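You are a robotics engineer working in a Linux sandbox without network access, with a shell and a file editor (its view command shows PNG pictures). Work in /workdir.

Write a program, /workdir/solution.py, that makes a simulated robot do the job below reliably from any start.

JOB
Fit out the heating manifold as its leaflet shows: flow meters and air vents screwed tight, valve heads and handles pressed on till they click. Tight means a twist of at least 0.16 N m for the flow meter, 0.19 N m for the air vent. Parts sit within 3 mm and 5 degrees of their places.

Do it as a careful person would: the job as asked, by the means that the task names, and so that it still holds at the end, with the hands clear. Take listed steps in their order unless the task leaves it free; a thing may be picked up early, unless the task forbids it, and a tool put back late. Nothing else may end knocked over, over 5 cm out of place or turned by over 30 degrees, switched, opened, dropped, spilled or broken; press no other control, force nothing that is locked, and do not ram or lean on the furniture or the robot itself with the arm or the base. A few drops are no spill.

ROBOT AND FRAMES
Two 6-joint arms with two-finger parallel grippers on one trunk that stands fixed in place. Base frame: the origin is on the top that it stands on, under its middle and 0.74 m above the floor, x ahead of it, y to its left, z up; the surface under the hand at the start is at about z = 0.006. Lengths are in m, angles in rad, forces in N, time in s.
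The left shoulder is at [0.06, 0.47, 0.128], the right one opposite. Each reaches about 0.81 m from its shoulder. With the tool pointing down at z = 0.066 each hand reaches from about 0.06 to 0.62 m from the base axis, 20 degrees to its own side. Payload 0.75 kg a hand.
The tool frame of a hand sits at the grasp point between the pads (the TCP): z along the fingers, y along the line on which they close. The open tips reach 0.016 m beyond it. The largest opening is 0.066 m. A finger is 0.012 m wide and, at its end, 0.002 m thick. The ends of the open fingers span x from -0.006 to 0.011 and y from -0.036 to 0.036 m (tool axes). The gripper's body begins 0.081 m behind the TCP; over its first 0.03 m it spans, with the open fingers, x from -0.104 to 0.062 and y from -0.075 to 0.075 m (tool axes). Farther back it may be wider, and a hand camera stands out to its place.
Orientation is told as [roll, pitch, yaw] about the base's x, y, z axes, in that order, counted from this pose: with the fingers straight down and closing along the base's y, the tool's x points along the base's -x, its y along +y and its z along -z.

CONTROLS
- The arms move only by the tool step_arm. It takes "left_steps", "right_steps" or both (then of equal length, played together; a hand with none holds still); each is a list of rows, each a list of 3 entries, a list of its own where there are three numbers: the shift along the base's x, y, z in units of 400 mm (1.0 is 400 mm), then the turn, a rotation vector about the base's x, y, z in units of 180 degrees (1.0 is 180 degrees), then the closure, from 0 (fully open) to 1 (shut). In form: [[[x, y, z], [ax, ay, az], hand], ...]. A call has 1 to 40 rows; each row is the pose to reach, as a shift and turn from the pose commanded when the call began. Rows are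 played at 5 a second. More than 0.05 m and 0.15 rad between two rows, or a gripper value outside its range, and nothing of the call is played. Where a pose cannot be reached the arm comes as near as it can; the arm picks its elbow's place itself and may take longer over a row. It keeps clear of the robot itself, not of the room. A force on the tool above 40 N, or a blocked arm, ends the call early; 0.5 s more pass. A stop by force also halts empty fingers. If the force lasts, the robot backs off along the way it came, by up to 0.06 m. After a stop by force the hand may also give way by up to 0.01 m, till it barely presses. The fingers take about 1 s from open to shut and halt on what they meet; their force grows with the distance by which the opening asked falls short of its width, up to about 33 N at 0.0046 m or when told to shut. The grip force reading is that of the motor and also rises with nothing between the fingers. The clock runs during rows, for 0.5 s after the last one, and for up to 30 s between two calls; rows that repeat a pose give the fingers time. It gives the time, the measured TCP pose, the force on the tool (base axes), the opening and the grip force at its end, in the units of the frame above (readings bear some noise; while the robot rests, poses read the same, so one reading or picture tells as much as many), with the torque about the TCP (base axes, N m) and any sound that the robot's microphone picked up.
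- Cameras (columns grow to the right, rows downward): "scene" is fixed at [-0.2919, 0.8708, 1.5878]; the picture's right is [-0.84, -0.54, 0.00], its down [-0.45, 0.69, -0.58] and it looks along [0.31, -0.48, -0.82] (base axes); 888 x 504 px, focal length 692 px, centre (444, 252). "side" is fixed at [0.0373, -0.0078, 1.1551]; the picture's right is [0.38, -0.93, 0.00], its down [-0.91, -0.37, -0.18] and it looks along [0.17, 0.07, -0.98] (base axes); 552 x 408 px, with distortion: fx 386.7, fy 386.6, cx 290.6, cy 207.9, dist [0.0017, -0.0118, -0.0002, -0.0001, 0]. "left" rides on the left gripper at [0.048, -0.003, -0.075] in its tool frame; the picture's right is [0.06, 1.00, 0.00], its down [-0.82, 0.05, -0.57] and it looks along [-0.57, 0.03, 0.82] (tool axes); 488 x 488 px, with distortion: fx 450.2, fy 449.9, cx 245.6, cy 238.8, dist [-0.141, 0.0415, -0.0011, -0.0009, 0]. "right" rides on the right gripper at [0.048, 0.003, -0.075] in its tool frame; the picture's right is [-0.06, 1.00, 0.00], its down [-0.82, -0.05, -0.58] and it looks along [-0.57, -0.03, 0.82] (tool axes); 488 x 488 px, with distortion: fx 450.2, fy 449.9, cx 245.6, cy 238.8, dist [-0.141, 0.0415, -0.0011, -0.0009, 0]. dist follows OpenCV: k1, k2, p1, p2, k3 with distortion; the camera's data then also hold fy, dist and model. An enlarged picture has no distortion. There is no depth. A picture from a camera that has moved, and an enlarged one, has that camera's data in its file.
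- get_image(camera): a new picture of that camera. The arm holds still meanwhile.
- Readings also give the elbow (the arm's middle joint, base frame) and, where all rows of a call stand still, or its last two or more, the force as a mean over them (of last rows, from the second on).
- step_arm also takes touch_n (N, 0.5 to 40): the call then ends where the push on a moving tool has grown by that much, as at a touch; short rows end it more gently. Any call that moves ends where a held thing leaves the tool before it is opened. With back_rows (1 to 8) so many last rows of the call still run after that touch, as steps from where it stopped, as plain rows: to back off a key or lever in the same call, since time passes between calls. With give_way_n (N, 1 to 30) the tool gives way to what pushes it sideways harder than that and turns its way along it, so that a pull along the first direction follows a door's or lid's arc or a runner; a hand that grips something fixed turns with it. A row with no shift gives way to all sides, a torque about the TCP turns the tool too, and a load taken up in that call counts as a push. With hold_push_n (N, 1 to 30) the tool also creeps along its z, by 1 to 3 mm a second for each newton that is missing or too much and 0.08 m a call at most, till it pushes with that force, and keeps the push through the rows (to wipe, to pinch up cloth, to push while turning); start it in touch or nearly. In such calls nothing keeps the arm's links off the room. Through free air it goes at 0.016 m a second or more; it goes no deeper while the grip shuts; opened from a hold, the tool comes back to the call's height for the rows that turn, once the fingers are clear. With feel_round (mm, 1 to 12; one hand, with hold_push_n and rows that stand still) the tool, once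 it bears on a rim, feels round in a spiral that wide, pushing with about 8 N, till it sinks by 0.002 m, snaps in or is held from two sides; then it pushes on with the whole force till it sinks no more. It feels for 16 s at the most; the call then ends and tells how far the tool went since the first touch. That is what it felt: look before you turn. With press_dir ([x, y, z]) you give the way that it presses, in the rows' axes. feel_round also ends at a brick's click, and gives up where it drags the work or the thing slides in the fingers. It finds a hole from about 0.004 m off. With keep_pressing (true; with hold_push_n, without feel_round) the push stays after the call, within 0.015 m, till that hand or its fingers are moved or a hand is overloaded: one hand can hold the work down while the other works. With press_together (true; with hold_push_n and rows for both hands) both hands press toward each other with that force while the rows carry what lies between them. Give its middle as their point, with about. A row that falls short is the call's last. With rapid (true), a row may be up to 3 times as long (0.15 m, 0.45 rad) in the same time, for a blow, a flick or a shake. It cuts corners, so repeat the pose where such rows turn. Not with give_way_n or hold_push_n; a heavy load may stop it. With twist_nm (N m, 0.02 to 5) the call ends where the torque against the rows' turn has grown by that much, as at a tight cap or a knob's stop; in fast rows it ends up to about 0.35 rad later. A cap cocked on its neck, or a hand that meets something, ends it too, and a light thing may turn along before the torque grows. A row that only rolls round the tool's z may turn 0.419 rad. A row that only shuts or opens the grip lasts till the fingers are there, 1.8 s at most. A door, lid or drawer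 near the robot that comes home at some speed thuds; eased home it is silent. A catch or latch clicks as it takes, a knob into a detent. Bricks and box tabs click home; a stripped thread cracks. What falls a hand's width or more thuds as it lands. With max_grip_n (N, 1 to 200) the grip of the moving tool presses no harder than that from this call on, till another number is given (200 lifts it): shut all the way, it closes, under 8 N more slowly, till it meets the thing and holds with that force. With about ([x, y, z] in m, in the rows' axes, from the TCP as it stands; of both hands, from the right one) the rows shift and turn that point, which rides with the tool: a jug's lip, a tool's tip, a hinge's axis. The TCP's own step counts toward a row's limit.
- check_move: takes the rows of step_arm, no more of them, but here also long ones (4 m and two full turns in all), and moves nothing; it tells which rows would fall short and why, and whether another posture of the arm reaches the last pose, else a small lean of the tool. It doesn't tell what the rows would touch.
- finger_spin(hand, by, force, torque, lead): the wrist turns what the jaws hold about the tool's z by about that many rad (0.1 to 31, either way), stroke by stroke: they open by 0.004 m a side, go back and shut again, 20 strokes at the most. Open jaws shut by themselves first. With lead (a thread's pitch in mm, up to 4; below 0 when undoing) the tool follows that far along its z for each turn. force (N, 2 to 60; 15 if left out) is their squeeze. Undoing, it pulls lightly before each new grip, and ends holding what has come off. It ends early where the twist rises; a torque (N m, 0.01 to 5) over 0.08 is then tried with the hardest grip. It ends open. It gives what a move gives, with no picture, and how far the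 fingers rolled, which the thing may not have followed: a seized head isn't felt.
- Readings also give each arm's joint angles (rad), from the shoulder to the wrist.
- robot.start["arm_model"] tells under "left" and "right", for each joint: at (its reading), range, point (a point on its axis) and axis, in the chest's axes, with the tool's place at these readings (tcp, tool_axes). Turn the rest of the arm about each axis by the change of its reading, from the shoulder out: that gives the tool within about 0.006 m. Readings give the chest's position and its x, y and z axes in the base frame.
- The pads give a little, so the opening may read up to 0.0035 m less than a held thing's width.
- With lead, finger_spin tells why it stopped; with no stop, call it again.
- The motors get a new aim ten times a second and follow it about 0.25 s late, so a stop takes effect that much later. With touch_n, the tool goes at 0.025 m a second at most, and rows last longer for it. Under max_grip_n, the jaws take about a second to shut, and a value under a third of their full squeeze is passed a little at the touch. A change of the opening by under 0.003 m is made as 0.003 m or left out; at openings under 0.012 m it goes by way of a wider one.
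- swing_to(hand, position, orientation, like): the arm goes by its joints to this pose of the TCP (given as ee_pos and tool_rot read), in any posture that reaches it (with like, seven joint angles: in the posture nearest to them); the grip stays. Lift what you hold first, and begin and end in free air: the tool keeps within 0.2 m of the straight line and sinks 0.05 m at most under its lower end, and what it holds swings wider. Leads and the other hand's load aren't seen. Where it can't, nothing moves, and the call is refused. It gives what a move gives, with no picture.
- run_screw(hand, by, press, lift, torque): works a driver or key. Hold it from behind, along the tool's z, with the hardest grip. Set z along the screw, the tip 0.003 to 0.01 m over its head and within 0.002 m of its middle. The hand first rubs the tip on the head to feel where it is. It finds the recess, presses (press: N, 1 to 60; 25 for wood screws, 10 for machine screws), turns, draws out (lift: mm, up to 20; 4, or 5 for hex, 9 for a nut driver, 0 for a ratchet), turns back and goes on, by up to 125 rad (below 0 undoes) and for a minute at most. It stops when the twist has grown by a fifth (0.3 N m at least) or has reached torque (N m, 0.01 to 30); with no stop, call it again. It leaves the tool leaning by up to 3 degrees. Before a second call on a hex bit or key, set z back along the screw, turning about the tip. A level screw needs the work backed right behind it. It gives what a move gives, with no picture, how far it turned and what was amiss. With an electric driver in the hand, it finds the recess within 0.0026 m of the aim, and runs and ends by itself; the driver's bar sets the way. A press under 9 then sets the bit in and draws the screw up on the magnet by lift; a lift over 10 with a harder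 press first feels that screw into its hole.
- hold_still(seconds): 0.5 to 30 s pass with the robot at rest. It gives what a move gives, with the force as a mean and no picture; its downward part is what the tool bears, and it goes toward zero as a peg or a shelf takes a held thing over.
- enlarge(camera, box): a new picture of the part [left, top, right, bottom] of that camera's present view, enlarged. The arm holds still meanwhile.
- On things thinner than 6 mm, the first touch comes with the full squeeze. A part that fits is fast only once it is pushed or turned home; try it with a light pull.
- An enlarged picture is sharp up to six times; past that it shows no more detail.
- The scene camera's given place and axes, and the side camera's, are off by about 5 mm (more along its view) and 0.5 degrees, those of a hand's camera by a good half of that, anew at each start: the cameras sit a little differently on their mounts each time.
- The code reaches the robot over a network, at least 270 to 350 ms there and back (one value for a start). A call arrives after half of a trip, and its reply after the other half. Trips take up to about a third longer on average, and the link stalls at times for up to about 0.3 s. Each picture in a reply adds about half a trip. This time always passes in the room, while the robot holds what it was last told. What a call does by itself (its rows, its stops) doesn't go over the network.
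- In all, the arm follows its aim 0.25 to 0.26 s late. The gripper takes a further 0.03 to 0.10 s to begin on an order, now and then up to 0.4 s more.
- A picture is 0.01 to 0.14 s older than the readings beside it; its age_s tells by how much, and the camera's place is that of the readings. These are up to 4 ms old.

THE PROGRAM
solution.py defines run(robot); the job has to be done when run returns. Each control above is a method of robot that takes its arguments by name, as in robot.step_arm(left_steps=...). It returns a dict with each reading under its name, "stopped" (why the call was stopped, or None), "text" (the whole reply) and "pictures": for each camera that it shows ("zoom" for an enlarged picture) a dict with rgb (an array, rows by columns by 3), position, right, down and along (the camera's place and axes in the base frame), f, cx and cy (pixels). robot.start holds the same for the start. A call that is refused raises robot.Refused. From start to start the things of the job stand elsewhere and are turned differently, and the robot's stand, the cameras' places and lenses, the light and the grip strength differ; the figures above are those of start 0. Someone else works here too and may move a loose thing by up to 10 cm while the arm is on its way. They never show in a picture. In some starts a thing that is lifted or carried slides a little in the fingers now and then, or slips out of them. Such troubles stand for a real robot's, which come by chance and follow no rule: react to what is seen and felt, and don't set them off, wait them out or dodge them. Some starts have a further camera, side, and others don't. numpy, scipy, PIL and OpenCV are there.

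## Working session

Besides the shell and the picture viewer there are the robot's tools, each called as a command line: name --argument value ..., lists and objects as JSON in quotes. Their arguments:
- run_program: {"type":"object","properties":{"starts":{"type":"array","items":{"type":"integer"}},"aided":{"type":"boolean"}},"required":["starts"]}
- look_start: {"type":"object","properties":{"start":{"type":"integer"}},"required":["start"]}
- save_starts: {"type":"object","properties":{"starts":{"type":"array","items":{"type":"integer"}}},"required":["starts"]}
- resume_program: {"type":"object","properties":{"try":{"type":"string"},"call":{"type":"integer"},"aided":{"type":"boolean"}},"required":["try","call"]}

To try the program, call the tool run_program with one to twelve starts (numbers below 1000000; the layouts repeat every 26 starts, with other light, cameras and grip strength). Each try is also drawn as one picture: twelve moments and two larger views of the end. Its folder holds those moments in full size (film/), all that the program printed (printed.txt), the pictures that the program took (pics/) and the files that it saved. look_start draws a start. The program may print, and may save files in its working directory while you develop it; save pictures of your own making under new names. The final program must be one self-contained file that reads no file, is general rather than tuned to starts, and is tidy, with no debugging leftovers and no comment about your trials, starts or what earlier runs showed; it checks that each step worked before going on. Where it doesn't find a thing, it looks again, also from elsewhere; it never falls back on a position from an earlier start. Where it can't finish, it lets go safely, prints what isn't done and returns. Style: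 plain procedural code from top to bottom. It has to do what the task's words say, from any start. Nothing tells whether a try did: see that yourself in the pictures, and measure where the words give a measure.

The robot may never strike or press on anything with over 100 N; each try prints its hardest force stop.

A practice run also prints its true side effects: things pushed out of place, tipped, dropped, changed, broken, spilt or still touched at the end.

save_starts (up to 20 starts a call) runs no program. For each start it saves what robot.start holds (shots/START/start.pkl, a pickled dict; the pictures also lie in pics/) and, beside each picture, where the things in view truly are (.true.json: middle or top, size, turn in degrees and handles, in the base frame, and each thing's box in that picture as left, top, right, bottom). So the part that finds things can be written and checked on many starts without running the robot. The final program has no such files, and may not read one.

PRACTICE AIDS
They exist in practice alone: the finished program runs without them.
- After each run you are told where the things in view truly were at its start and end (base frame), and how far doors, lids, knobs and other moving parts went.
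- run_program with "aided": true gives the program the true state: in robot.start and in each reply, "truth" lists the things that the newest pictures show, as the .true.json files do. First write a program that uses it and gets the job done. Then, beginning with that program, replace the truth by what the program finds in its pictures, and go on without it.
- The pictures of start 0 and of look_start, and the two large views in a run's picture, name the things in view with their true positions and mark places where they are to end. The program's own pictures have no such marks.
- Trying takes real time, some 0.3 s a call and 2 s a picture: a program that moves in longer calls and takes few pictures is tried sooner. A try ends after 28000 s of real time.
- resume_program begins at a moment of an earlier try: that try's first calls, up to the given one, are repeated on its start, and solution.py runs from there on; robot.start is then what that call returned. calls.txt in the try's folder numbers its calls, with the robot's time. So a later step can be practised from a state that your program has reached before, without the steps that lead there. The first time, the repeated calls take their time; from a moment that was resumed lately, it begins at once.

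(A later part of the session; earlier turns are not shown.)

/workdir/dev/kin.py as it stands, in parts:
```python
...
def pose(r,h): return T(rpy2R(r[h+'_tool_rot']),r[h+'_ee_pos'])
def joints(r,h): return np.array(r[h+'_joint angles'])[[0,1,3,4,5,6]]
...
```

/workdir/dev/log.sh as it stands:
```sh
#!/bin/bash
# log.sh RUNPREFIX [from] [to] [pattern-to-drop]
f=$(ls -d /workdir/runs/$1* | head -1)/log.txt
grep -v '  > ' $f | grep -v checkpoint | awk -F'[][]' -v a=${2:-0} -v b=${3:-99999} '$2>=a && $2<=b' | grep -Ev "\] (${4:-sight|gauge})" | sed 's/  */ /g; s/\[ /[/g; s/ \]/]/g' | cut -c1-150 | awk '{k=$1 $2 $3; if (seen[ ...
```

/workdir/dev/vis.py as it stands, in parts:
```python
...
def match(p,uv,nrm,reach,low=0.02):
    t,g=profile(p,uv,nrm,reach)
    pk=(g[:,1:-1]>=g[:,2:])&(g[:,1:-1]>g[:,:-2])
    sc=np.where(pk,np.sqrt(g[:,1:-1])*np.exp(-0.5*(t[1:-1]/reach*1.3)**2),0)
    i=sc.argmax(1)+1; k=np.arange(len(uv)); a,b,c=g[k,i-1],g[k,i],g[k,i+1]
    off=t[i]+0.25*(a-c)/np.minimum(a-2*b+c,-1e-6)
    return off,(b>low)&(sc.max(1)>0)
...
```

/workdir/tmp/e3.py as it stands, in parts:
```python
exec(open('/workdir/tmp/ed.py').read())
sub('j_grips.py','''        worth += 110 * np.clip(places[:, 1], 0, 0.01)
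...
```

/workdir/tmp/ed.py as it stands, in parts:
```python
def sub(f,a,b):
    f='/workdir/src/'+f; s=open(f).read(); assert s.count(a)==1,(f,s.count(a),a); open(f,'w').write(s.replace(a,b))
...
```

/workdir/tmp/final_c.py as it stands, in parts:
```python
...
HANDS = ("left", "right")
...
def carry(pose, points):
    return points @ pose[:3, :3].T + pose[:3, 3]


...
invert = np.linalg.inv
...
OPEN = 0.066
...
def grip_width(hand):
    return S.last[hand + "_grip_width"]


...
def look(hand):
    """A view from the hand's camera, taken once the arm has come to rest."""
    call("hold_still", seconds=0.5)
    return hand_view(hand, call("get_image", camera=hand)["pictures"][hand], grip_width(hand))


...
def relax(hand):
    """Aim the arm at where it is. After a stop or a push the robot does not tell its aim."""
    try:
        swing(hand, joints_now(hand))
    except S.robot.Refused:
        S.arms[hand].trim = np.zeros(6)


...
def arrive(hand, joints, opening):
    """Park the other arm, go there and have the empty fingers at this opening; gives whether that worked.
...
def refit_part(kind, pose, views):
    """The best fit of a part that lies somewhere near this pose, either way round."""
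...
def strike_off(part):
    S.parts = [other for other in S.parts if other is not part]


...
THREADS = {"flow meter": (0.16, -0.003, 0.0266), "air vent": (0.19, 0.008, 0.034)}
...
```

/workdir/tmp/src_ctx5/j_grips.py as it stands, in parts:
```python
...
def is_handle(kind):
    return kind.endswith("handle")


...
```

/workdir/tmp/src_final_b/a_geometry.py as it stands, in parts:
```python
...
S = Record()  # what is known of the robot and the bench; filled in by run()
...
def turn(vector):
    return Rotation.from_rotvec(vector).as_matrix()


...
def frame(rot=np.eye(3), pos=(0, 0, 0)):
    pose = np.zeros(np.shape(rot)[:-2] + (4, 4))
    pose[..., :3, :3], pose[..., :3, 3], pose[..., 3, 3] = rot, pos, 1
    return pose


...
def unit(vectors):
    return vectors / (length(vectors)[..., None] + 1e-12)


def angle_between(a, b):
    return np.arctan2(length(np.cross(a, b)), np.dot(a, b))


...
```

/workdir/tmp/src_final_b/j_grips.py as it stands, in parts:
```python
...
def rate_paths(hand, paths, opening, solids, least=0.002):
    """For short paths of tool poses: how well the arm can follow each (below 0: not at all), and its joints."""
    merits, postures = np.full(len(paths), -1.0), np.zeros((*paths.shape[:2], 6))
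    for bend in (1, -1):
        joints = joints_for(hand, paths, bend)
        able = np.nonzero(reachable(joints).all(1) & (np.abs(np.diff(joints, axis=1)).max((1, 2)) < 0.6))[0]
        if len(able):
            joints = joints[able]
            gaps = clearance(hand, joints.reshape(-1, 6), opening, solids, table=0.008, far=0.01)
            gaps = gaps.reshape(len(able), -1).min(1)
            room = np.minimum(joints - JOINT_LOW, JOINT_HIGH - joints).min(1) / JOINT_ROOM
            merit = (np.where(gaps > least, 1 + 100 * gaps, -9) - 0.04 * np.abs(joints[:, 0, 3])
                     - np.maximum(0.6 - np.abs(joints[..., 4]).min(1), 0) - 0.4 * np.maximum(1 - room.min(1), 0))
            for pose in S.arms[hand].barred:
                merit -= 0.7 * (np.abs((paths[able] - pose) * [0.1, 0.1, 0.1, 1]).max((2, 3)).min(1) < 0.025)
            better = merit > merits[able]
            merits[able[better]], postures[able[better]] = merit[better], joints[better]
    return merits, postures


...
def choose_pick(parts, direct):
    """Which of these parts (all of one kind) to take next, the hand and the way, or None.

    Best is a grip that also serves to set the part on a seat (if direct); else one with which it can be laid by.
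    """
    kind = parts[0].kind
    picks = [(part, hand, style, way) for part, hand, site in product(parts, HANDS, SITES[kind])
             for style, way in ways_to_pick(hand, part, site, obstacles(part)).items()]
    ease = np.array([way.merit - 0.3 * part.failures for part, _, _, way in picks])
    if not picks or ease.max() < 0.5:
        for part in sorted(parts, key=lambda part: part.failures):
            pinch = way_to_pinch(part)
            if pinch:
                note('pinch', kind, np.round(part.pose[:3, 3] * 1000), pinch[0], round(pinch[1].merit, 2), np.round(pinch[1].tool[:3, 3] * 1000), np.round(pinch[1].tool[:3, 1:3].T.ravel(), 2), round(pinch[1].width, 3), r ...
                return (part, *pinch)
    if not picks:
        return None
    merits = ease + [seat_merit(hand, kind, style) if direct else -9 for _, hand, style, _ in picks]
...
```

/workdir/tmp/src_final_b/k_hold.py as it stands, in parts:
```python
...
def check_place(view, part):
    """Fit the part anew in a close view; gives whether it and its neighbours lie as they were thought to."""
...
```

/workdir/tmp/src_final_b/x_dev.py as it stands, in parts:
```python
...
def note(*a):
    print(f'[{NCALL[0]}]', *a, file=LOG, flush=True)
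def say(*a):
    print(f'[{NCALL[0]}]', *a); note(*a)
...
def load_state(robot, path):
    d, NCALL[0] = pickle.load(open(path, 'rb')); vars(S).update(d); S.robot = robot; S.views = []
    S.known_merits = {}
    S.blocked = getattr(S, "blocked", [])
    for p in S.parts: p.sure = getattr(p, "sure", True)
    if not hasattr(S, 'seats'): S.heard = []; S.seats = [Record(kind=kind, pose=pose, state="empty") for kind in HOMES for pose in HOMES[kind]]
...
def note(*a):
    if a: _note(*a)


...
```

resume_program --try "069_start6014" --call 1093

```text
start 6014: the program ran to its end; ended at 2433 s after 153 calls; force stops 1, the hardest at 40 N; side effects: none; picture: runs/071_start6014/film.png
truly, at the start (base frame, m): flow meter middle [0.143, -0.004, 0.013], turned 133.0 degrees; flow meter middle [0.182, -0.135, 0.013], turned 127.0 degrees; flow meter middle [0.461, -0.022, 0.013], turned 29.0 degrees; flow meter middle [0.568, -0.262, 0.013], turned -177.0 degrees; air vent middle [0.238, -0.019, 0.016], turned 160.0 degrees; air vent middle [0.209, -0.197, 0.024], turned 179.0 degrees; valve head middle [0.473, 0.265, 0.02], turned 27.0 degrees; valve head middle [0.219, 0.1, 0.02], turned -8.0 degrees; valve head middle [0.036, 0.316, 0.02], turned 158.0 degrees; valve head middle [0.113, 0.153, 0.02], turned -180.0 degrees; valve handle middle [0.161, 0.249, 0.008], turned 12.0 degrees; valve handle middle [0.34, 0.466, 0.008], turned -126.0 degrees; manifold leaflet middle [0.614, 0.105, 0.133], turned -90.0 degrees
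truly, at the end (base frame, m): flow meter middle [0.39, 0.12, 0.123], turned -42.0 degrees; flow meter middle [0.39, 0.07, 0.123], turned -87.0 degrees; flow meter middle [0.39, 0.17, 0.123], turned 83.0 degrees; flow meter middle [0.39, 0.02, 0.123], turned -56.0 degrees; air vent middle [0.3, -0.04, 0.098], turned -64.0 degrees; air vent middle [0.39, -0.04, 0.132], turned -116.0 degrees; valve head middle [0.3, 0.071, 0.107], turned 80.0 degrees; valve head middle [0.3, 0.12, 0.107], turned -121.0 degrees; valve head middle [0.3, 0.02, 0.107], turned 50.0 degrees; valve head middle [0.3, 0.17, 0.107], turned -106.0 degrees; valve handle middle [0.161, 0.249, 0.008], turned 12.0 degrees; valve handle middle [0.34, 0.466, 0.008], turned -126.0 degrees; cable grommet middle [0.21, -0.54, 0.023], turned -90.0 degrees; cable grommet middle [0.21, -0.6, 0.023], turned -90.0 degrees; cable grommet middle [0.21, -0.48, 0.023], turned -90.0 degrees; consumer unit cover middle [0.355, -0.43, 0.013], turned -90.0 degrees
One valve head clicked home.
Not done: one red handle is not fitted.
Not done: one blue handle is not fitted.
```

```bash
cd /workdir && dev/log.sh 071 0 140 | cut -c1-170; grep -n "'close'\|'found'" src/*.py | cut -c1-260; ls runs/071_start6014/spy runs/071_start6014/views | tr '\n' ' '; cat runs/069_start6014/pics/1157_left.json
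```

```text
[69] found red handle [-183. 154. 7.] [0.2 -0.98 0.01] 2.71 0.81 10
[69] found valve head [-256. 217. 27.] [0.02 0.02 -1.] 0.96 0.85 15
[88] found valve head [-25. -368. 26.] [0.41 0.28 -0.87] 0.91 0.35 22
[94] found blue handle [-5. 375. 7.] [-0.83 0.56 0.] 2.37 0.77 5
[94] unsure valve head [-25. -368. 26.]
[97] choose valve head [-256. 217. 27.] [0.02 0.02 -1.] left 0.04 [2.618 0. 0.002 0.002] pick 1.83 seat -9 total 1.83 9
[97] opening first 0.066 0.056 0.0171 0.0129
[102] close 0.61 282 -0.37 21.2 [-0.4 -0.6 0.8] [-0.7 1.2 -12.8]
[102] unsure valve head [-256. 217. 28.]
[106] found valve head [-257. 216. 27.] [-0.01 -0.01 -1.] 0.81 0.84 16
[106] choose valve head [-257. 216. 27.] [-0.01 -0.01 -1.] left 0.04 [2.618 0. 0.002 0.002] pick 1.83 seat -9 total 1.83 9
[106] opening first 0.066 0.056 0.0171 0.0129
[110] close 0.62 280 -0.44 21.1 [0.3 0.2 0.7] [0.4 -0.4 4.3]
[116] at grasp [-1.4 1.1 0.4]
[121] in hand 0.55 266 d [-0.5 -0.2 -0.2] [-0.2 -5. -0.1] at [-257. 218. 86.6] [2.2 -4.1]
[123] lay by [-180. -80. 20.] [-0. -1. 0.] 5.14
[125] in hand 0.51 266 d [-0.4 0.2 -0.] [-0.1 -1. -0.] at [-181.7 -80. 65.1] [-0.3 -57.3]
[131] early touch 8.6
[134] laid [-0. -4.9 3.7]
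[136] choose valve head [-180. -85. 20.] [-0. -1. 0.] right 0.04 [0.524 1. 0.003 0.002] pick 1.79 seat 1.99 total 3.78 42
[136] opening first 0.066 0.056 0.027 0.0243
src/h_parts.py:185:                note('found', fit.kind, np.round(fit.pose[:3, 3] * 1000), np.round(fit.pose[:3, 2], 2), round(fit.odds, 2), round(fit.share, 2), round(fit.area))
src/k_hold.py:54:    note('close', round(fit.share, 2), fit.count, round(fit.odds, 2), round(fit.area, 1), np.round((fit.pose - old)[:3, 3] * 1000, 1), np.round(np.degrees(turn_of(fit.pose @ invert(old))), 1))
src/k_hold.py:55:    note(*keep(view, placed(SHAPES[part.kind], fit.pose), 'close'))
runs/071_start6014/spy: 0102_h.jpg 0110_h.jpg 0121_h.jpg 0125_h.jpg 0141_h.jpg 0152_h.jpg 0155_h.jpg 0159_h.jpg 0169_h.jpg 0173_h.jpg 0183_h.jpg 0216_h.jpg  runs/071_start6014/views: 0069.pkl 0072.pkl 0075.pkl 0079.pkl 0082.pkl 0085.pkl 0088.pkl 0091.pkl 0094.pkl 0097.pkl 0102.pkl 0106.pkl 0110.pkl 0121.pkl 0125.pkl 0141.pkl 0152.pkl 0155.pkl 0159.pkl 0169.pkl 0173.pkl 0183.pkl 0216.pkl {"position": [0.105, 0.2877, 0.1608], "right": [0.844, 0.5333, 0.0561], "down": [0.529, -0.8452, 0.0764], "along": [0.0881, -0.0348, -0.9955], "f": 450.2, "cx": 245.6, "cy": 238.8, "fy": 449.9, "dist": [-0.141, 0.0415, -0.0011, -0.0009, 0], "model": "radial", "age_s": 0.094}
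```

```bash
cd /workdir && cat > tmp/p22.py <<'E'
import glob,re,numpy as np
def vec(s): return np.array([float(x) for x in s.split()])
rows=[]
for f in sorted(glob.glob('/workdir/runs/0[3-7]*/log.txt')):
    L=[l for l in open(f).read().splitlines() if '  > ' not in l]
    kind=None
    for i,l in enumerate(L):
        m=re.match(r'\[(\d+)\] (pinch|choose) (\w+ \w+) \[(.*?)\] \[(.*?)\]',l)
        if m: kind,pos,ax=m[3],vec(m[4]),vec(m[5])
        m=re.match(r'\[(\d+)\] close (\S+) (\d+) (\S+) (\S+) \[(.*?)\] \[(.*?)\]',l)
        if m and kind:
            nxt=[s for s in L[i+1:i+14] if re.match(r'\[\d+\] (found|choose|pinch) '+kind,s)]
            p2=vec(re.search(r'\[\d+\] \w+ \w+ \w+ \[(.*?)\]',nxt[0])[1]) if nxt else None
            rows.append((f.split('/')[-2].replace('_start','/'),int(m[1]),kind,float(m[2]),float(m[4]),float(m[5]),np.linalg.norm(vec(m[6])),vec(m[7]),ax,None if p2 is None else round(float(np.linalg.norm(p2-pos)))))
print(len(rows),'checks')
print('low odds:')
for r in sorted([r for r in rows if r[4]<=0.3 and r[5]>=2],key=lambda r:-r[3]): print(r[0],r[1],r[2],'share',r[3],'odds',r[4],'area',r[5],'moved',round(r[6]),'axis z',r[8][2] if len(r[8])==3 else None,'next found at',r[9])
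print('standing:')
for r in rows:
    if len(r[8])==3 and abs(r[8][2])>0.9 and 'handle' not in r[2]: print(r[0],r[1],r[2],r[3],r[4],round(r[6]),r[7],r[8])
E
python3 tmp/p22.py | cut -c1-130 | head -150; sed -n 45,75p src/k_hold.py
```

```text
        part.grip = fit.pose
    return made_out or not in_sight


def check_place(view, part):
    """Fit the part anew in a close view; gives whether it and its neighbours lie as they were thought to."""
    weigh_tints(view)
    old, count = part.pose, len(S.parts)
    fit = refit_part(part.kind, old, [view])
    note('close', round(fit.share, 2), fit.count, round(fit.odds, 2), round(fit.area, 1), np.round((fit.pose - old)[:3, 3] * 1000, 1), np.round(np.degrees(turn_of(fit.pose @ invert(old))), 1))
    note(*keep(view, placed(SHAPES[part.kind], fit.pose), 'close'))
    S.views, S.last_seen, part.pose = [view], old[:3, 3], fit.pose
    there = fit.share > (0.35 if fit.odds > 0.3 or fit.area < 2 else 0.6)
    still = length((fit.pose - old)[:3, 3]) < 0.008 and length(turn_of(fit.pose @ invert(old))) < 0.15
    part.sure = still or fit.sure
    if not there:
        strike_off(part)
    notice([view])
    return there and still and len(S.parts) == count


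def pick_up(hand, part, way):
    """Take the part; gives whether it is in the hand."""
    arm, old = S.arms[hand], part.pose
    part.failures += 1
    if not (arrive(hand, way.joints[0], way.opening) and check_place(look(hand), part)):
        return False
    goal = part.pose @ invert(old) @ way.tool
    near = goal @ shift(-0.012 * Z)
    if feel_to(hand, near, 0.01, 10, 0.004) < 0.008:
        settle(hand, near, 0.0012, 4)Traceback (most recent call last):
  File "/workdir/tmp/p22.py", line 9, in <module>
    if m: kind,pos,ax=m[3],vec(m[4]),vec(m[5])
                           ~~~^^^^^^
  File "/workdir/tmp/p22.py", line 2, in vec
    def vec(s): return np.array([float(x) for x in s.split()])
                                 ~~~~~^^^
ValueError: could not convert string to float: '15.]'
```

```bash
cd /workdir && sed -i 's/^def vec(s).*/def vec(s): return np.array([float(x) for x in re.findall(r"-?[\\d.]+(?:e-?\\d+)?",s)][:3])/' tmp/p22.py && python3 tmp/p22.py | cut -c1-130 | head -130
```

```text
1833 checks
low odds:
058/5007 953 valve head share 0.81 odds -0.09 area 18.7 moved 1 axis z 0.02 next found at None
040/71 804 valve head share 0.8 odds -0.74 area 17.5 moved 1 axis z 0.01 next found at None
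043/93 845 valve head share 0.8 odds 0.01 area 17.6 moved 1 axis z -0.01 next found at 182
047/2002 784 valve head share 0.8 odds -0.34 area 21.6 moved 1 axis z 0.01 next found at None
043/103 725 valve head share 0.79 odds 0.21 area 16.9 moved 2 axis z 0.0 next found at None
043/91 854 valve head share 0.79 odds -0.39 area 18.0 moved 3 axis z 0.0 next found at None
047/2002 871 valve head share 0.79 odds -0.65 area 17.8 moved 2 axis z 0.0 next found at None
047/4009 1014 valve head share 0.79 odds -0.13 area 16.9 moved 5 axis z 0.0 next found at None
037/16 901 valve head share 0.78 odds -0.77 area 15.8 moved 5 axis z 0.0 next found at None
040/72 918 valve head share 0.78 odds -0.01 area 11.5 moved 1 axis z -0.0 next found at 118
043/102 1020 valve head share 0.78 odds -0.61 area 18.3 moved 3 axis z 0.0 next found at 88
043/91 766 valve head share 0.78 odds -0.32 area 17.8 moved 2 axis z 0.01 next found at None
047/3006 1022 valve head share 0.78 odds -1.69 area 18.6 moved 1 axis z -1.0 next found at 56
047/3006 1047 valve head share 0.78 odds -0.7 area 17.5 moved 1 axis z 0.0 next found at None
048/4004 1003 valve head share 0.78 odds -0.39 area 18.5 moved 3 axis z 0.0 next found at None
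058/3004 885 valve head share 0.78 odds -0.0 area 17.3 moved 5 axis z 0.0 next found at 407
039/6 861 valve head share 0.77 odds -0.42 area 12.6 moved 2 axis z 0.0 next found at None
043/78 930 valve head share 0.77 odds -0.76 area 18.1 moved 1 axis z -0.01 next found at None
043/93 780 valve head share 0.77 odds -0.42 area 12.6 moved 4 axis z 0.0 next found at None
043/93 878 valve head share 0.77 odds -0.55 area 12.4 moved 3 axis z 0.0 next found at None
046/3005 821 valve head share 0.77 odds -0.57 area 12.4 moved 3 axis z 0.0 next found at None
048/4010 981 valve head share 0.77 odds -0.55 area 21.7 moved 4 axis z 0.0 next found at None
048/59 1026 valve head share 0.77 odds -0.36 area 17.4 moved 5 axis z 0.0 next found at None
058/5007 1055 valve head share 0.77 odds -0.03 area 21.4 moved 7 axis z 0.0 next found at None
037/16 987 valve head share 0.76 odds 0.23 area 17.5 moved 4 axis z 0.0 next found at None
040/66 1034 valve head share 0.76 odds -0.27 area 17.9 moved 3 axis z 0.0 next found at None
040/69 882 valve head share 0.76 odds -0.27 area 21.6 moved 1 axis z 0.04 next found at 184
040/72 859 valve head share 0.76 odds -0.38 area 18.0 moved 4 axis z 0.0 next found at None
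047/3003 822 valve head share 0.76 odds -0.49 area 17.9 moved 2 axis z 0.01 next found at None
047/4020 946 valve head share 0.76 odds -0.55 area 16.7 moved 3 axis z 0.0 next found at None
040/59 1057 valve head share 0.75 odds -0.12 area 17.3 moved 5 axis z 0.0 next found at None
040/60 939 valve head share 0.75 odds -0.61 area 19.1 moved 5 axis z 0.0 next found at None
043/102 1026 valve head share 0.75 odds -0.61 area 18.3 moved 0 axis z -0.01 next found at None
043/91 683 valve head share 0.75 odds 0.1 area 20.9 moved 2 axis z 0.0 next found at 126
046/3004 813 valve head share 0.75 odds 0.17 area 19.2 moved 3 axis z 0.0 next found at None
047/2002 142 valve head share 0.75 odds -0.31 area 22.7 moved 0 axis z 0.0 next found at None
047/3003 744 valve head share 0.75 odds 0.01 area 20.2 moved 1 axis z 0.0 next found at 1
047/59 885 valve head share 0.75 odds -0.75 area 19.3 moved 3 axis z 0.0 next found at None
048/4002 894 valve head share 0.75 odds 0.1 area 19.3 moved 4 axis z 0.0 next found at None
048/59 931 valve head share 0.75 odds -0.79 area 19.1 moved 2 axis z 0.0 next found at None
058/3004 918 valve head share 0.75 odds -0.41 area 19.3 moved 1 axis z 0.01 next found at None
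058/3006 1180 valve head share 0.75 odds -0.07 area 18.1 moved 2 axis z 0.0 next found at None
039/6 1054 valve head share 0.74 odds -0.66 area 18.8 moved 1 axis z 0.0 next found at None
040/61 825 valve head share 0.74 odds -0.07 area 23.4 moved 0 axis z 0.02 next found at None
040/74 851 valve head share 0.74 odds -0.63 area 18.0 moved 4 axis z 0.0 next found at None
040/74 939 valve head share 0.74 odds -0.12 area 20.0 moved 2 axis z 0.0 next found at None
043/78 762 valve head share 0.74 odds 0.2 area 21.8 moved 1 axis z 0.01 next found at None
043/79 800 valve head share 0.74 odds -0.97 area 18.0 moved 2 axis z 0.0 next found at None
043/81 863 valve head share 0.74 odds -0.62 area 18.3 moved 1 axis z -0.0 next found at 63
043/96 755 valve head share 0.74 odds -0.62 area 16.5 moved 1 axis z -0.01 next found at None
047/2002 964 valve head share 0.74 odds -0.74 area 17.1 moved 3 axis z 0.0 next found at None
047/3003 910 valve head share 0.74 odds -0.6 area 17.8 moved 4 axis z 0.0 next found at None
047/3003 1045 valve head share 0.74 odds -0.21 area 16.8 moved 4 axis z 0.0 next found at None
047/3006 1136 valve head share 0.74 odds -0.37 area 17.2 moved 3 axis z 0.0 next found at None
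047/4006 1093 valve head share 0.74 odds -0.37 area 17.4 moved 3 axis z 0.0 next found at None
047/4009 915 valve head share 0.74 odds -0.86 area 21.7 moved 1 axis z 0.01 next found at None
047/4011 820 valve head share 0.74 odds -0.74 area 18.9 moved 2 axis z 0.0 next found at None
047/4011 907 valve head share 0.74 odds -0.73 area 18.6 moved 2 axis z 0.0 next found at None
047/4020 1051 valve head share 0.74 odds -0.68 area 16.6 moved 3 axis z 0.0 next found at None
048/4004 801 valve head share 0.74 odds -0.1 area 18.5 moved 2 axis z 0.0 next found at None
048/4004 908 valve head share 0.74 odds -0.09 area 22.2 moved 1 axis z 0.01 next found at None
048/59 843 valve head share 0.74 odds -1.18 area 17.7 moved 3 axis z 0.0 next found at None
058/5010 1006 valve head share 0.74 odds -0.5 area 19.0 moved 2 axis z 0.0 next found at None
060/5016 1097 valve head share 0.74 odds -0.12 area 18.3 moved 5 axis z 0.0 next found at None
034/27 788 valve head share 0.73 odds -0.22 area 14.8 moved 4 axis z 0.0 next found at None
036/31 997 valve head share 0.73 odds -0.74 area 17.9 moved 3 axis z 0.0 next found at 18
039/6 961 valve head share 0.73 odds -0.32 area 15.9 moved 2 axis z 0.0 next found at None
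040/61 908 valve head share 0.73 odds -0.79 area 17.8 moved 2 axis z 0.0 next found at None
040/66 782 valve head share 0.73 odds -0.01 area 18.5 moved 1 axis z 0.0 next found at None
040/66 940 valve head share 0.73 odds -0.15 area 19.2 moved 3 axis z 0.0 next found at None
042/73 956 valve head share 0.73 odds -0.67 area 18.6 moved 5 axis z 0.0 next found at None
043/102 911 valve head share 0.73 odds -0.38 area 12.8 moved 4 axis z 0.0 next found at None
043/81 855 valve head share 0.73 odds -0.58 area 18.0 moved 4 axis z 0.0 next found at 90
043/81 871 valve head share 0.73 odds -0.61 area 18.0 moved 0 axis z -0.01 next found at None
043/91 691 valve head share 0.73 odds -0.03 area 21.3 moved 0 axis z 0.01 next found at 196
043/93 662 valve head share 0.73 odds -0.51 area 18.7 moved 3 axis z 0.0 next found at 431
043/93 730 valve head share 0.73 odds -0.56 area 19.0 moved 0 axis z -0.01 next found at 0
043/93 738 valve head share 0.73 odds -0.55 area 19.0 moved 0 axis z -0.01 next found at 0
043/93 968 valve head share 0.73 odds -0.61 area 18.3 moved 1 axis z 0.01 next found at None
046/3004 1059 valve head share 0.73 odds 0.1 area 18.6 moved 2 axis z 0.0 next found at None
046/3005 712 valve head share 0.73 odds -0.44 area 18.9 moved 11 axis z 0.05 next found at 432
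047/2003 907 valve head share 0.73 odds -0.95 area 17.6 moved 2 axis z 0.0 next found at None
058/5002 893 valve head share 0.73 odds -0.86 area 14.0 moved 2 axis z 0.0 next found at None
060/5016 1007 valve head share 0.73 odds -0.5 area 16.3 moved 4 axis z 0.0 next found at None
036/31 917 valve head share 0.72 odds -0.33 area 22.2 moved 0 axis z 0.0 next found at None
037/11 809 valve head share 0.72 odds -0.04 area 20.9 moved 2 axis z 0.02 next found at None
037/9 695 valve head share 0.72 odds -0.2 area 18.6 moved 3 axis z 0.0 next found at None
040/57 988 valve head share 0.72 odds -0.66 area 16.0 moved 3 axis z 0.0 next found at 157
040/59 963 valve head share 0.72 odds -1.2 area 17.7 moved 3 axis z 0.0 next found at None
042/73 1116 valve head share 0.72 odds -0.66 area 17.7 moved 4 axis z 0.0 next found at None
043/93 746 valve head share 0.72 odds -0.55 area 19.0 moved 0 axis z -0.01 next found at 119
043/96 815 valve head share 0.72 odds 0.02 area 22.3 moved 1 axis z 0.03 next found at None
046/3002 690 valve head share 0.72 odds 0.2 area 20.2 moved 1 axis z 0.0 next found at 241
046/3002 829 valve head share 0.72 odds 0.18 area 20.9 moved 0 axis z 0.01 next found at None
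046/3002 929 valve head share 0.72 odds -0.85 area 14.5 moved 4 axis z 0.0 next found at None
046/3005 780 valve head share 0.72 odds -0.53 area 19.2 moved 0 axis z 0.01 next found at 0
046/3005 883 valve head share 0.72 odds 0.08 area 18.2 moved 2 axis z 0.01 next found at None
047/4020 849 valve head share 0.72 odds 0.2 area 17.1 moved 1 axis z 0.02 next found at None
047/59 977 valve head share 0.72 odds -0.81 area 19.4 moved 4 axis z 0.0 next found at None
048/3001 840 valve head share 0.72 odds -0.04 area 21.3 moved 1 axis z 0.0 next found at None
048/4001 861 valve head share 0.72 odds 0.06 area 19.3 moved 3 axis z 0.02 next found at None
048/4010 1072 valve head share 0.72 odds -0.75 area 18.7 moved 2 axis z 0.0 next found at None
048/57 897 valve head share 0.72 odds -0.85 area 22.0 moved 1 axis z 0.0 next found at None
058/5007 788 valve head share 0.72 odds -0.46 area 19.7 moved 1 axis z 0.02 next found at 431
058/5007 891 valve head share 0.72 odds -0.37 area 17.4 moved 2 axis z 0.0 next found at None
058/5009 1022 valve head share 0.72 odds 0.16 area 21.5 moved 2 axis z -0.0 next found at 172
040/57 797 valve head share 0.71 odds -0.82 area 22.0 moved 2 axis z 0.0 next found at None
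040/60 850 valve head share 0.71 odds -0.97 area 19.2 moved 3 axis z 0.0 next found at None
042/73 830 valve head share 0.71 odds -0.24 area 21.2 moved 1 axis z 0.01 next found at None
042/73 1016 valve head share 0.71 odds -0.17 area 21.1 moved 2 axis z 0.04 next found at None
043/79 892 valve head share 0.71 odds -0.16 area 19.5 moved 5 axis z 0.0 next found at None
043/91 956 valve head share 0.71 odds -0.36 area 15.7 moved 4 axis z -0.01 next found at None
043/93 965 valve head share 0.71 odds -0.72 area 19.9 moved 14 axis z 0.0 next found at 14
047/59 1066 valve head share 0.71 odds -0.49 area 17.6 moved 3 axis z 0.0 next found at None
048/4005 993 valve head share 0.71 odds -0.59 area 18.5 moved 3 axis z 0.0 next found at None
048/4007 906 valve head share 0.71 odds -0.22 area 18.5 moved 4 axis z 0.0 next found at None
036/33 862 valve head share 0.7 odds -0.88 area 19.1 moved 1 axis z 0.0 next found at None
040/72 777 valve head share 0.7 odds -0.32 area 24.1 moved 1 axis z -0.01 next found at None
043/101 744 valve head share 0.7 odds -0.27 area 18.9 moved 2 axis z 0.0 next found at None
046/2003 2306 valve head share 0.7 odds -0.62 area 19.4 moved 3 axis z 0.0 next found at None
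047/2002 1042 valve head share 0.7 odds -0.93 area 16.3 moved 0 axis z -0.0 next found at None
048/4001 943 valve head share 0.7 odds -0.27 area 18.8 moved 3 axis z 0.01 next found at None
048/4003 788 valve head share 0.7 odds -0.56 area 21.9 moved 1 axis z 0.0 next found at None
048/4007 817 valve head share 0.7 odds -0.67 area 21.9 moved 1 axis z -0.0 next found at None
033/27 714 valve head share 0.69 odds -0.96 area 15.6 moved 2 axis z 0.0 next found at None
043/81 959 valve head share 0.69 odds 0.24 area 20.1 moved 1 axis z 0.0 next found at None
046/3005 977 valve head share 0.69 odds -0.65 area 19.5 moved 4 axis z 0.0 next found at None
047/2003 995 valve head share 0.69 odds -0.62 area 19.4 moved 2 axis z 0.0 next found at None
```

```bash
cd /workdir && python3 tmp/p22.py > tmp/p22.txt; awk '/^standing/{f=1} !f && $6<=0.63 && NR>2' tmp/p22.txt | cut -c1-110 | head -60; awk '/^standing/{f=1} f' tmp/p22.txt | cut -c1-120 | head -40
```

```text
037/12 1084 valve head share 0.63 odds -0.62 area 17.3 moved 5 axis z 0.0 next found at None
043/78 72 valve head share 0.63 odds -0.89 area 18.7 moved 2 axis z -0.0 next found at None
048/59 1000 valve head share 0.63 odds -1.38 area 20.0 moved 1 axis z 0.01 next found at 378
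035/36 818 valve head share 0.62 odds -0.64 area 15.8 moved 4 axis z 0.0 next found at None
071/6014 110 valve head share 0.62 odds -0.44 area 21.1 moved 1 axis z -1.0 next found at 311
046/3001 949 valve head share 0.61 odds 0.12 area 20.2 moved 2 axis z -0.01 next found at 450
047/3003 1020 valve head share 0.61 odds -1.68 area 17.4 moved 1 axis z 0.0 next found at 370
071/6014 102 valve head share 0.61 odds -0.37 area 21.2 moved 1 axis z -1.0 next found at 1
037/4 761 valve head share 0.59 odds -1.86 area 16.3 moved 4 axis z -0.01 next found at 6
043/78 754 valve head share 0.59 odds -0.63 area 18.7 moved 5 axis z 0.0 next found at 88
043/79 857 valve head share 0.57 odds -1.75 area 18.6 moved 3 axis z 0.03 next found at 8
037/12 989 valve head share 0.56 odds -0.91 area 20.1 moved 4 axis z -0.01 next found at 12
047/3003 988 valve head share 0.56 odds -1.54 area 20.3 moved 3 axis z 0.06 next found at 3
047/3003 1004 valve head share 0.52 odds -1.64 area 14.5 moved 5 axis z -0.0 next found at 1
034/27 759 valve head share 0.51 odds -0.71 area 21.9 moved 17 axis z 0.01 next found at 26
039/6 928 valve head share 0.49 odds -0.22 area 23.3 moved 9 axis z 0.08 next found at 3
047/3003 996 valve head share 0.49 odds -1.6 area 14.4 moved 9 axis z 0.0 next found at 1
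043/91 945 valve head share 0.48 odds -0.28 area 14.5 moved 21 axis z 0.0 next found at 28
038/4 706 valve head share 0.47 odds -1.49 area 18.2 moved 6 axis z -0.01 next found at 6
047/3003 1012 valve head share 0.46 odds -1.58 area 13.5 moved 18 axis z 0.0 next found at 0
037/2 806 valve head share 0.44 odds -0.63 area 20.7 moved 21 axis z -0.04 next found at 13
035/28 841 valve head share 0.38 odds -0.86 area 19.8 moved 11 axis z 0.02 next found at 13
058/5002 864 valve head share 0.37 odds -1.32 area 23.9 moved 22 axis z -0.0 next found at 60
040/60 395 flow meter share 0.31 odds -0.18 area 11.3 moved 23 axis z -0.0 next found at 31
039/6 407 flow meter share 0.28 odds -0.28 area 12.2 moved 24 axis z 0.0 next found at 21
037/6 407 flow meter share 0.27 odds -0.29 area 12.4 moved 21 axis z 0.0 next found at 24
043/101 739 valve head share 0.26 odds -1.12 area 16.6 moved 7 axis z 0.88 next found at 673
035/28 75 air vent share 0.25 odds -0.93 area 9.9 moved 16 axis z 0.0 next found at 61
046/2006 861 red handle share 0.19 odds -0.99 area 7.1 moved 20 axis z 0.02 next found at 75
036/31 298 flow meter share 0.17 odds -1.72 area 11.3 moved 19 axis z -0.01 next found at 64
047/3004 594 flow meter share 0.13 odds -1.07 area 13.8 moved 26 axis z 0.0 next found at None
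047/4009 1259 red handle share 0.13 odds -0.28 area 10.1 moved 15 axis z 0.0 next found at 31
047/4020 781 valve head share 0.13 odds 0.21 area 22.3 moved 18 axis z 0.09 next found at 33
043/101 69 air vent share 0.12 odds -1.85 area 16.9 moved 22 axis z 0.03 next found at 63
047/3004 452 flow meter share 0.11 odds -1.32 area 13.6 moved 18 axis z 0.01 next found at 380
037/12 873 valve head share 0.09 odds -1.52 area 18.4 moved 23 axis z 0.02 next found at 59
058/5010 130 flow meter share 0.09 odds -1.3 area 10.7 moved 20 axis z -0.02 next found at 119
047/3004 455 flow meter share 0.07 odds -1.18 area 13.5 moved 16 axis z 0.0 next found at 107
060/5016 508 flow meter share 0.06 odds -1.24 area 13.5 moved 21 axis z 0.0 next found at 82
048/4004 1225 blue handle share 0.05 odds -1.26 area 8.8 moved 23 axis z 0.0 next found at 59
037/16 346 flow meter share 0.04 odds -1.77 area 12.6 moved 25 axis z -0.01 next found at 88
043/102 1023 valve head share 0.03 odds -1.86 area 18.1 moved 18 axis z 1.0 next found at 87
058/5010 456 flow meter share 0.02 odds -1.74 area 12.4 moved 27 axis z 0.0 next found at 171
043/91 193 flow meter share 0.01 odds -1.38 area 10.5 moved 20 axis z 0.02 next found at 73
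036/31 854 valve head share 0.0 odds -1.14 area 21.6 moved 0 axis z -0.0 next found at 587
037/2 814 valve head share 0.0 odds -1.19 area 25.1 moved 0 axis z 0.02 next found at 91
046/3007 138 flow meter share 0.0 odds -1.31 area 11.1 moved 0 axis z 0.0 next found at 62
047/4006 501 flow meter share 0.0 odds -1.46 area 12.2 moved 0 axis z 0.01 next found at 156
047/59 318 flow meter share 0.0 odds -1.56 area 11.7 moved 0 axis z -0.03 next found at 80
048/4002 106 flow meter share 0.0 odds -1.51 area 12.9 moved 0 axis z -0.0 next found at 90
048/57 1314 blue handle share 0.0 odds -1.81 area 10.7 moved 0 axis z -0.01 next found at 93
standing:
036/31 1116 valve head 0.63 0.83 2 [ 0.4 -0.3 -8.7] [-0.01 -0.   -1.  ]
036/31 1119 valve head 0.61 0.8 0 [ 0.1 -0.  12.9] [-0.01  0.   -1.  ]
036/31 1122 valve head 0.62 0.83 0 [-0.  -0.  12.9] [-0.01  0.   -1.  ]
036/31 1125 valve head 0.62 0.83 0 [0.1 0.1 8.6] [-0.01  0.   -1.  ]
043/102 1023 valve head 0.03 -1.86 18 [0.  0.1 8.6] [-0.01  0.    1.  ]
046/3001 876 valve head 0.72 1.51 1 [  -0.     0.6 -162.8] [-0.   -0.01  1.  ]
046/3001 879 valve head 0.72 1.56 0 [ 0.1 -0.   4.3] [-0. -0.  1.]
047/3006 1022 valve head 0.78 -1.69 1 [-0.6  1.1  4.3] [-0. -0. -1.]
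071/6014 102 valve head 0.61 -0.37 1 [ -0.7   1.2 -12.8] [ 0.02  0.02 -1.  ]
071/6014 110 valve head 0.62 -0.44 1 [ 0.4 -0.4  4.3] [-0.01 -0.01 -1.  ]
```

```bash
cd /workdir && cp -r src tmp/src_final_c && sed -n 20,70p tmp/final_c.py && grep -n "barred" src/*.py && grep -n "angle_between(" src/*.py | cut -c1-170
```

```text
# ---------------------------------------------------------------- frames

def turn(vector):
    return Rotation.from_rotvec(vector).as_matrix()


def turn_of(matrix):
    return Rotation.from_matrix(matrix[..., :3, :3]).as_rotvec()


def frame(rot=np.eye(3), pos=(0, 0, 0)):
    pose = np.zeros(np.shape(rot)[:-2] + (4, 4))
    pose[..., :3, :3], pose[..., :3, 3], pose[..., 3, 3] = rot, pos, 1
    return pose


def shift(vector):
    return frame(pos=vector)


def spin(vector, centre=np.zeros(3)):
    rot = turn(vector)
    return frame(rot, centre - rot @ centre)


def carry(pose, points):
    return points @ pose[:3, :3].T + pose[:3, 3]


def length(vectors):
    return np.linalg.norm(vectors, axis=-1)


def unit(vectors):
    return vectors / (length(vectors)[..., None] + 1e-12)


def angle_between(a, b):
    return np.arctan2(length(np.cross(a, b)), np.dot(a, b))


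def axis_frame(axis, pos):
    """A frame with its z along axis and its x level."""
    z = unit(np.asarray(axis, float))
    x = unit(np.cross(Z, z)) if abs(z[2]) < 0.999 else unit(np.cross(Y, z))
    return frame(np.column_stack([x, np.cross(z, x), z]), pos)


invert = np.linalg.inv
src/e_motion.py:44:            arm.barred.append(tool_now(hand))
src/e_motion.py:81:    """Glide toward goal till the tool is within slack of it or barred; gives how far it is short.
src/g_calib.py:18:            barred=[],  # tool poses beyond which the robot would not go
src/j_grips.py:49:            for pose in S.arms[hand].barred:
src/a_geometry.py:59:def angle_between(a, b):
src/h_parts.py:143:    return max(fits, key=lambda fit: fit.merit * (1 if angle_between(fit.pose[:3, 2], pose[:3, 2]) < 1 else 0.95))
src/l_fasten.py:30:        rot = turn(unit(np.cross(pose[:3, 2], Z)) * angle_between(pose[:3, 2], Z)) @ pose[:3, :3]
```

```bash
cd /workdir && python3 - <<'E'
exec(open('/workdir/tmp/ed.py').read())
sub('a_geometry.py','''def axis_frame(axis, pos):''','''def tilted_to(pose, axis):
    """The pose's axes, turned as little as may be for its z to lie along axis."""
    return turn(unit(np.cross(pose[:3, 2], axis)) * angle_between(pose[:3, 2], axis)) @ pose[:3, :3]


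def alike(poses, pose):
    """Which of the poses are much the same as pose."""
    return np.abs((poses - pose) * [0.1, 0.1, 0.1, 1]).max((-2, -1)) < 0.025


def axis_frame(axis, pos):''')
sub('l_fasten.py','rot = turn(unit(np.cross(pose[:3, 2], Z)) * angle_between(pose[:3, 2], Z)) @ pose[:3, :3]','rot = tilted_to(pose, Z)')
sub('j_grips.py','merit -= 0.7 * (np.abs((paths[able] - pose) * [0.1, 0.1, 0.1, 1]).max((2, 3)).min(1) < 0.025)','merit -= 0.7 * alike(paths[able], pose).any(1)')
sub('g_calib.py','''            barred=[],  # tool poses beyond which the robot would not go
''','''            barred=[],  # tool poses beyond which the robot would not go
            balked=[],  # grips that were given up at the last look
''')
sub('j_grips.py','''    ease = np.array([way.merit - 0.3 * part.failures for part, _, _, way in picks])
''','''    balks = np.array([sum(alike(way.tool, tool) for tool in S.arms[hand].balked) for _, hand, _, way in picks])
    ease = np.array([way.merit - 0.3 * part.failures for part, _, _, way in picks]) - 0.5 * np.maximum(balks - 1, 0)
''')
sub('k_hold.py','''    fit = refit_part(part.kind, old, [view])
    note('close\'''','''    fit = refit_part(part.kind, old, [view])
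    if not is_handle(part.kind):  # a round part's turn about its own axis does not show
        fit.pose = frame(tilted_to(old, fit.pose[:3, 2]), fit.pose[:3, 3])
    note('close\'''')
sub('k_hold.py','fit.area < 2 else 0.6)','fit.area < 2 else 0.5)')
sub('k_hold.py','''    if not (arrive(hand, way.joints[0], way.opening) and check_place(look(hand), part)):
        return False
''','''    if not (arrive(hand, way.joints[0], way.opening) and check_place(look(hand), part)):
        arm.balked.append(way.tool)
        return False
''')
E
diff -r tmp/src_final_c src; sed -n '/^def pinches/,/^def rate_puts/p' src/j_grips.py; sed -n '/^def choose_pick/,$p' src/j_grips.py
```

```text
diff -r tmp/src_final_c/a_geometry.py src/a_geometry.py
62a63,72
> def tilted_to(pose, axis):
>     """The pose's axes, turned as little as may be for its z to lie along axis."""
>     return turn(unit(np.cross(pose[:3, 2], axis)) * angle_between(pose[:3, 2], axis)) @ pose[:3, :3]
> 
> 
> def alike(poses, pose):
>     """Which of the poses are much the same as pose."""
>     return np.abs((poses - pose) * [0.1, 0.1, 0.1, 1]).max((-2, -1)) < 0.025
> 
> 
diff -r tmp/src_final_c/g_calib.py src/g_calib.py
18a19
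>             balked=[],  # grips that were given up at the last look
diff -r tmp/src_final_c/j_grips.py src/j_grips.py
50c50
<                 merit -= 0.7 * (np.abs((paths[able] - pose) * [0.1, 0.1, 0.1, 1]).max((2, 3)).min(1) < 0.025)
---
>                 merit -= 0.7 * alike(paths[able], pose).any(1)
240c240,241
<     ease = np.array([way.merit - 0.3 * part.failures for part, _, _, way in picks])
---
>     balks = np.array([sum(alike(way.tool, tool) for tool in S.arms[hand].balked) for _, hand, _, way in picks])
>     ease = np.array([way.merit - 0.3 * part.failures for part, _, _, way in picks]) - 0.5 * np.maximum(balks - 1, 0)
diff -r tmp/src_final_c/k_hold.py src/k_hold.py
53a54,55
>     if not is_handle(part.kind):  # a round part's turn about its own axis does not show
>         fit.pose = frame(tilted_to(old, fit.pose[:3, 2]), fit.pose[:3, 3])
57c59
<     there = fit.share > (0.35 if fit.odds > 0.3 or fit.area < 2 else 0.6)
---
>     there = fit.share > (0.35 if fit.odds > 0.3 or fit.area < 2 else 0.5)
70a73
>         arm.balked.append(way.tool)
diff -r tmp/src_final_c/l_fasten.py src/l_fasten.py
30c30
<         rot = turn(unit(np.cross(pose[:3, 2], Z)) * angle_between(pose[:3, 2], Z)) @ pose[:3, :3]
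---
>         rot = tilted_to(pose, Z)
def pinches(part):
    """All tool poses from which the fingertips would get some hold of the part: pose, opening, width and worth."""
    middle, floor = part.pose[:3, 3], ground_under(part.pose[:3, 3]) + 0.003
    cloud, found = surface_of(placed(SHAPES[part.kind], part.pose)) - middle, []
    places = np.array(list(product(np.arange(-0.024, 0.025, 0.002), np.arange(-0.016, 0.015, 0.003))))
    for heading, lean in product(CIRCLE[:18], (0, -0.12, 0.12, -0.3, 0.3, -0.55, 0.55, -0.8, 0.8, -1, 1)):
        rot = pointing(middle, heading, lean)[:3, :3]
        local = cloud @ rot
        x, beyond = np.abs(local[:, 0] - places[:, :1]), local[:, 2] - places[:, 1:]
        inset = np.minimum(-beyond, 0.005 - 0.27 * beyond - x)
        sides = [[np.where(inset > least, side * local[:, 1], -1) for least in (-0.002, 0, 0.003)] for side in (-1, 1)]
        (left, right), touches = np.array(sides).max(-1), np.array(sides)[:, 2].argmax(-1)
        width, span = left[1] + right[1], left[0] + right[0]
        skew = length((local[touches[0]] - local[touches[1]])[:, ::2]) / np.maximum(width, 0.001)
        worth = (-150 * (width - left[2] - right[2]) - 0.5 * np.maximum(skew - 0.25, 0) - 15 * np.abs(places[:, 0])
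                 - 0.4 * abs(lean) - 10 * np.maximum(0.004 - places[:, 1], 0))
        tips = middle + np.column_stack([places[:, 0], (right[0] - left[0]) / 2, places[:, 1]]) @ rot.T
        usable = (worth > -0.8) & (width > 0.005) & (span < 0.06) & (tips[:, 2] - 0.007 * abs(lean) > floor)
        worth += 110 * np.clip(places[:, 1], 0, 0.01) * np.maximum(1 - (places[:, 0] / 0.012) ** 2, 0)
        for i in np.nonzero(usable)[0]:
            for flip in (0, np.pi):
                tool = frame(rot @ about(2, flip), tips[i]) @ shift((-PAD_X, 0, -FINGER[0, 0]))
                found.append((tool, min(np.ceil(span[i] / 0.004 + 1.5) * 0.004, OPEN), width[i], worth[i]))
    return found


def way_to_pinch(part):
    """For a part that allows no side grip: the hand and the best way to get any hold of it, or None."""
    found, solids, ways = pinches(part), obstacles(part), []
    for hand, opening in product(HANDS, {pinch[1] for pinch in found}):
        tools, _, widths, worths = map(np.array, zip(*[pinch for pinch in found if pinch[1] == opening]))
        merits, postures = rate_paths(hand, approaches(tools), opening, solids, 0.0005)
        variety = 0.25 * min(part.failures, 2) * np.random.default_rng(part.failures).random(len(tools))
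        merits = np.where(merits > 0, 1 + merits + worths + variety, -1)
        best = merits.argmax()
        ways.append((hand, Record(merit=merits[best], joints=postures[best], tool=tools[best], opening=opening,
                                  width=widths[best])))
    return max((way for way in ways if way[1].merit > 0), key=lambda way: way[1].merit, default=None)


def rate_puts(hand, width, tools):
def choose_pick(parts, direct):
    """Which of these parts (all of one kind) to take next, the hand and the way, or None.

    Best is a grip that also serves to set the part on a seat (if direct); else one with which it can be laid by.
    """
    kind = parts[0].kind
    picks = [(part, hand, style, way) for part, hand, site in product(parts, HANDS, SITES[kind])
             for style, way in ways_to_pick(hand, part, site, obstacles(part)).items()]
    balks = np.array([sum(alike(way.tool, tool) for tool in S.arms[hand].balked) for _, hand, _, way in picks])
    ease = np.array([way.merit - 0.3 * part.failures for part, _, _, way in picks]) - 0.5 * np.maximum(balks - 1, 0)
    if not picks or ease.max() < 0.5:
        for part in sorted(parts, key=lambda part: part.failures):
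            pinch = way_to_pinch(part)
            if pinch:
                note('pinch', kind, np.round(part.pose[:3, 3] * 1000), pinch[0], round(pinch[1].merit, 2), np.round(pinch[1].tool[:3, 3] * 1000), np.round(pinch[1].tool[:3, 1:3].T.ravel(), 2), round(pinch[1].width, 3), round(pinch[1].opening, 3))
                return (part, *pinch)
    if not picks:
        return None
    merits = ease + [seat_merit(hand, kind, style) if direct else -9 for _, hand, style, _ in picks]
    if merits.max() < GOOD_PLAN:
        places = lay_bys(kind)
        for i in np.argsort(-ease)[:40]:
            _, hand, style, way = picks[i]
            detour = way_to_lay_by(hand, kind, invert(grip_pose(*style)), way.width, places)
            if detour:
                merits[i] = max(merits[i], ease[i] + detour.merit - 5.2)
    part, hand, style, way = picks[merits.argmax()]
    note('choose', kind, np.round(part.pose[:3, 3] * 1000), np.round(part.pose[:3, 2], 2), hand, style[0][0], np.round(style[1:], 3), 'pick', round(way.merit, 2), 'seat', round(seat_merit(hand, kind, style), 2), 'total', round(max(merits), 2), len(picks))
    return part, hand, way
```

```bash
cd /workdir && python3 - <<'E'
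exec(open('/workdir/tmp/ed.py').read())
sub('g_calib.py','# grips that were given up at the last look','# grips that were given up before the fingers got there')
E
cat > exp/down.py <<'E'
def wake(robot):
    load_state(robot, '/workdir/runs/070_start6014/states/0064.pkl')
    S.last, S.heard, S.parts, S.last_seen = robot.start, [], [], None
    for seat in S.seats:
        if seat.kind in THREADS or seat.kind == 'valve head' and seat.pose[1, 3] > -0.05: seat.state = 'fast'
    for hand in HANDS:
        arm = S.arms[hand]
        arm.held, arm.trim, arm.closure, arm.balked = None, np.zeros(6), 1 - grip_width(hand) / OPEN, []
        relax(hand)
    S.last_seen = carry(invert(S.manifold), np.array([0.088, 0.311, 0.02]))
def get_bearings(): return True
def clear_ahead(): pass
_check_place, CHECKS = check_place, [0]
def check_place(view, part):
    ok = _check_place(view, part)
    CHECKS[0] += 1
    say('check', CHECKS[0], part.kind, 'verdict', ok, '(overruled)' if CHECKS[0] <= 5 else '')
    if CHECKS[0] <= 5:
        strike_off(part)
        return False
    return ok
E
python3 build.py down
```

```text
2237 lines
```

resume_program --try "069_start6014" --call 1093

```text
start 6014: the program ran to its end; ended at 2924 s after 387 calls; force stops 0; side effects: none; picture: runs/072_start6014/film.png
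truly, at the start (base frame, m): flow meter middle [0.143, -0.004, 0.013], turned 133.0 degrees; flow meter middle [0.182, -0.135, 0.013], turned 127.0 degrees; flow meter middle [0.461, -0.022, 0.013], turned 29.0 degrees; flow meter middle [0.568, -0.262, 0.013], turned -177.0 degrees; air vent middle [0.238, -0.019, 0.016], turned 160.0 degrees; air vent middle [0.209, -0.197, 0.024], turned 179.0 degrees; valve head middle [0.473, 0.265, 0.02], turned 27.0 degrees; valve head middle [0.219, 0.1, 0.02], turned -8.0 degrees; valve head middle [0.036, 0.316, 0.02], turned 158.0 degrees; valve head middle [0.113, 0.153, 0.02], turned -180.0 degrees; valve handle middle [0.161, 0.249, 0.008], turned 12.0 degrees; valve handle middle [0.34, 0.466, 0.008], turned -126.0 degrees; manifold leaflet middle [0.614, 0.105, 0.133], turned -90.0 degrees
truly, at the end (base frame, m): flow meter middle [0.39, 0.12, 0.123], turned -42.0 degrees; flow meter middle [0.39, 0.07, 0.123], turned -87.0 degrees; flow meter middle [0.39, 0.17, 0.123], turned 83.0 degrees; flow meter middle [0.39, 0.02, 0.123], turned -56.0 degrees; air vent middle [0.3, -0.04, 0.098], turned -64.0 degrees; air vent middle [0.39, -0.04, 0.132], turned -116.0 degrees; valve head middle [0.3, 0.071, 0.107], turned 80.0 degrees; valve head middle [0.3, 0.12, 0.107], turned -121.0 degrees; valve head middle [0.3, 0.02, 0.107], turned 115.0 degrees; valve head middle [0.3, 0.17, 0.107], turned -106.0 degrees; valve handle middle [0.39, 0.23, 0.126], turned -89.0 degrees; valve handle middle [0.3, 0.23, 0.092], turned -90.0 degrees; cable grommet middle [0.21, -0.54, 0.023], turned -90.0 degrees; cable grommet middle [0.21, -0.6, 0.023], turned -90.0 degrees; cable grommet middle [0.21, -0.48, 0.023], turned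 -90.0 degrees; consumer unit cover middle [0.355, -0.43, 0.013], turned -90.0 degrees
[99] check 1 valve head verdict True (overruled)
[107] check 2 valve head verdict True (overruled)
[116] check 3 valve head verdict True (overruled)
[126] check 4 valve head verdict True (overruled)
[135] check 5 valve head verdict True (overruled)
[144] check 6 valve head verdict True 
[173] check 7 valve head verdict True 
One valve head clicked home.
[251] check 8 red handle verdict True 
[279] check 9 red handle verdict True 
One red handle clicked home.
[342] check 10 blue handle verdict True 
[366] check 11 blue handle verdict True 
[391] check 12 blue handle verdict True 
One blue handle clicked home.
```

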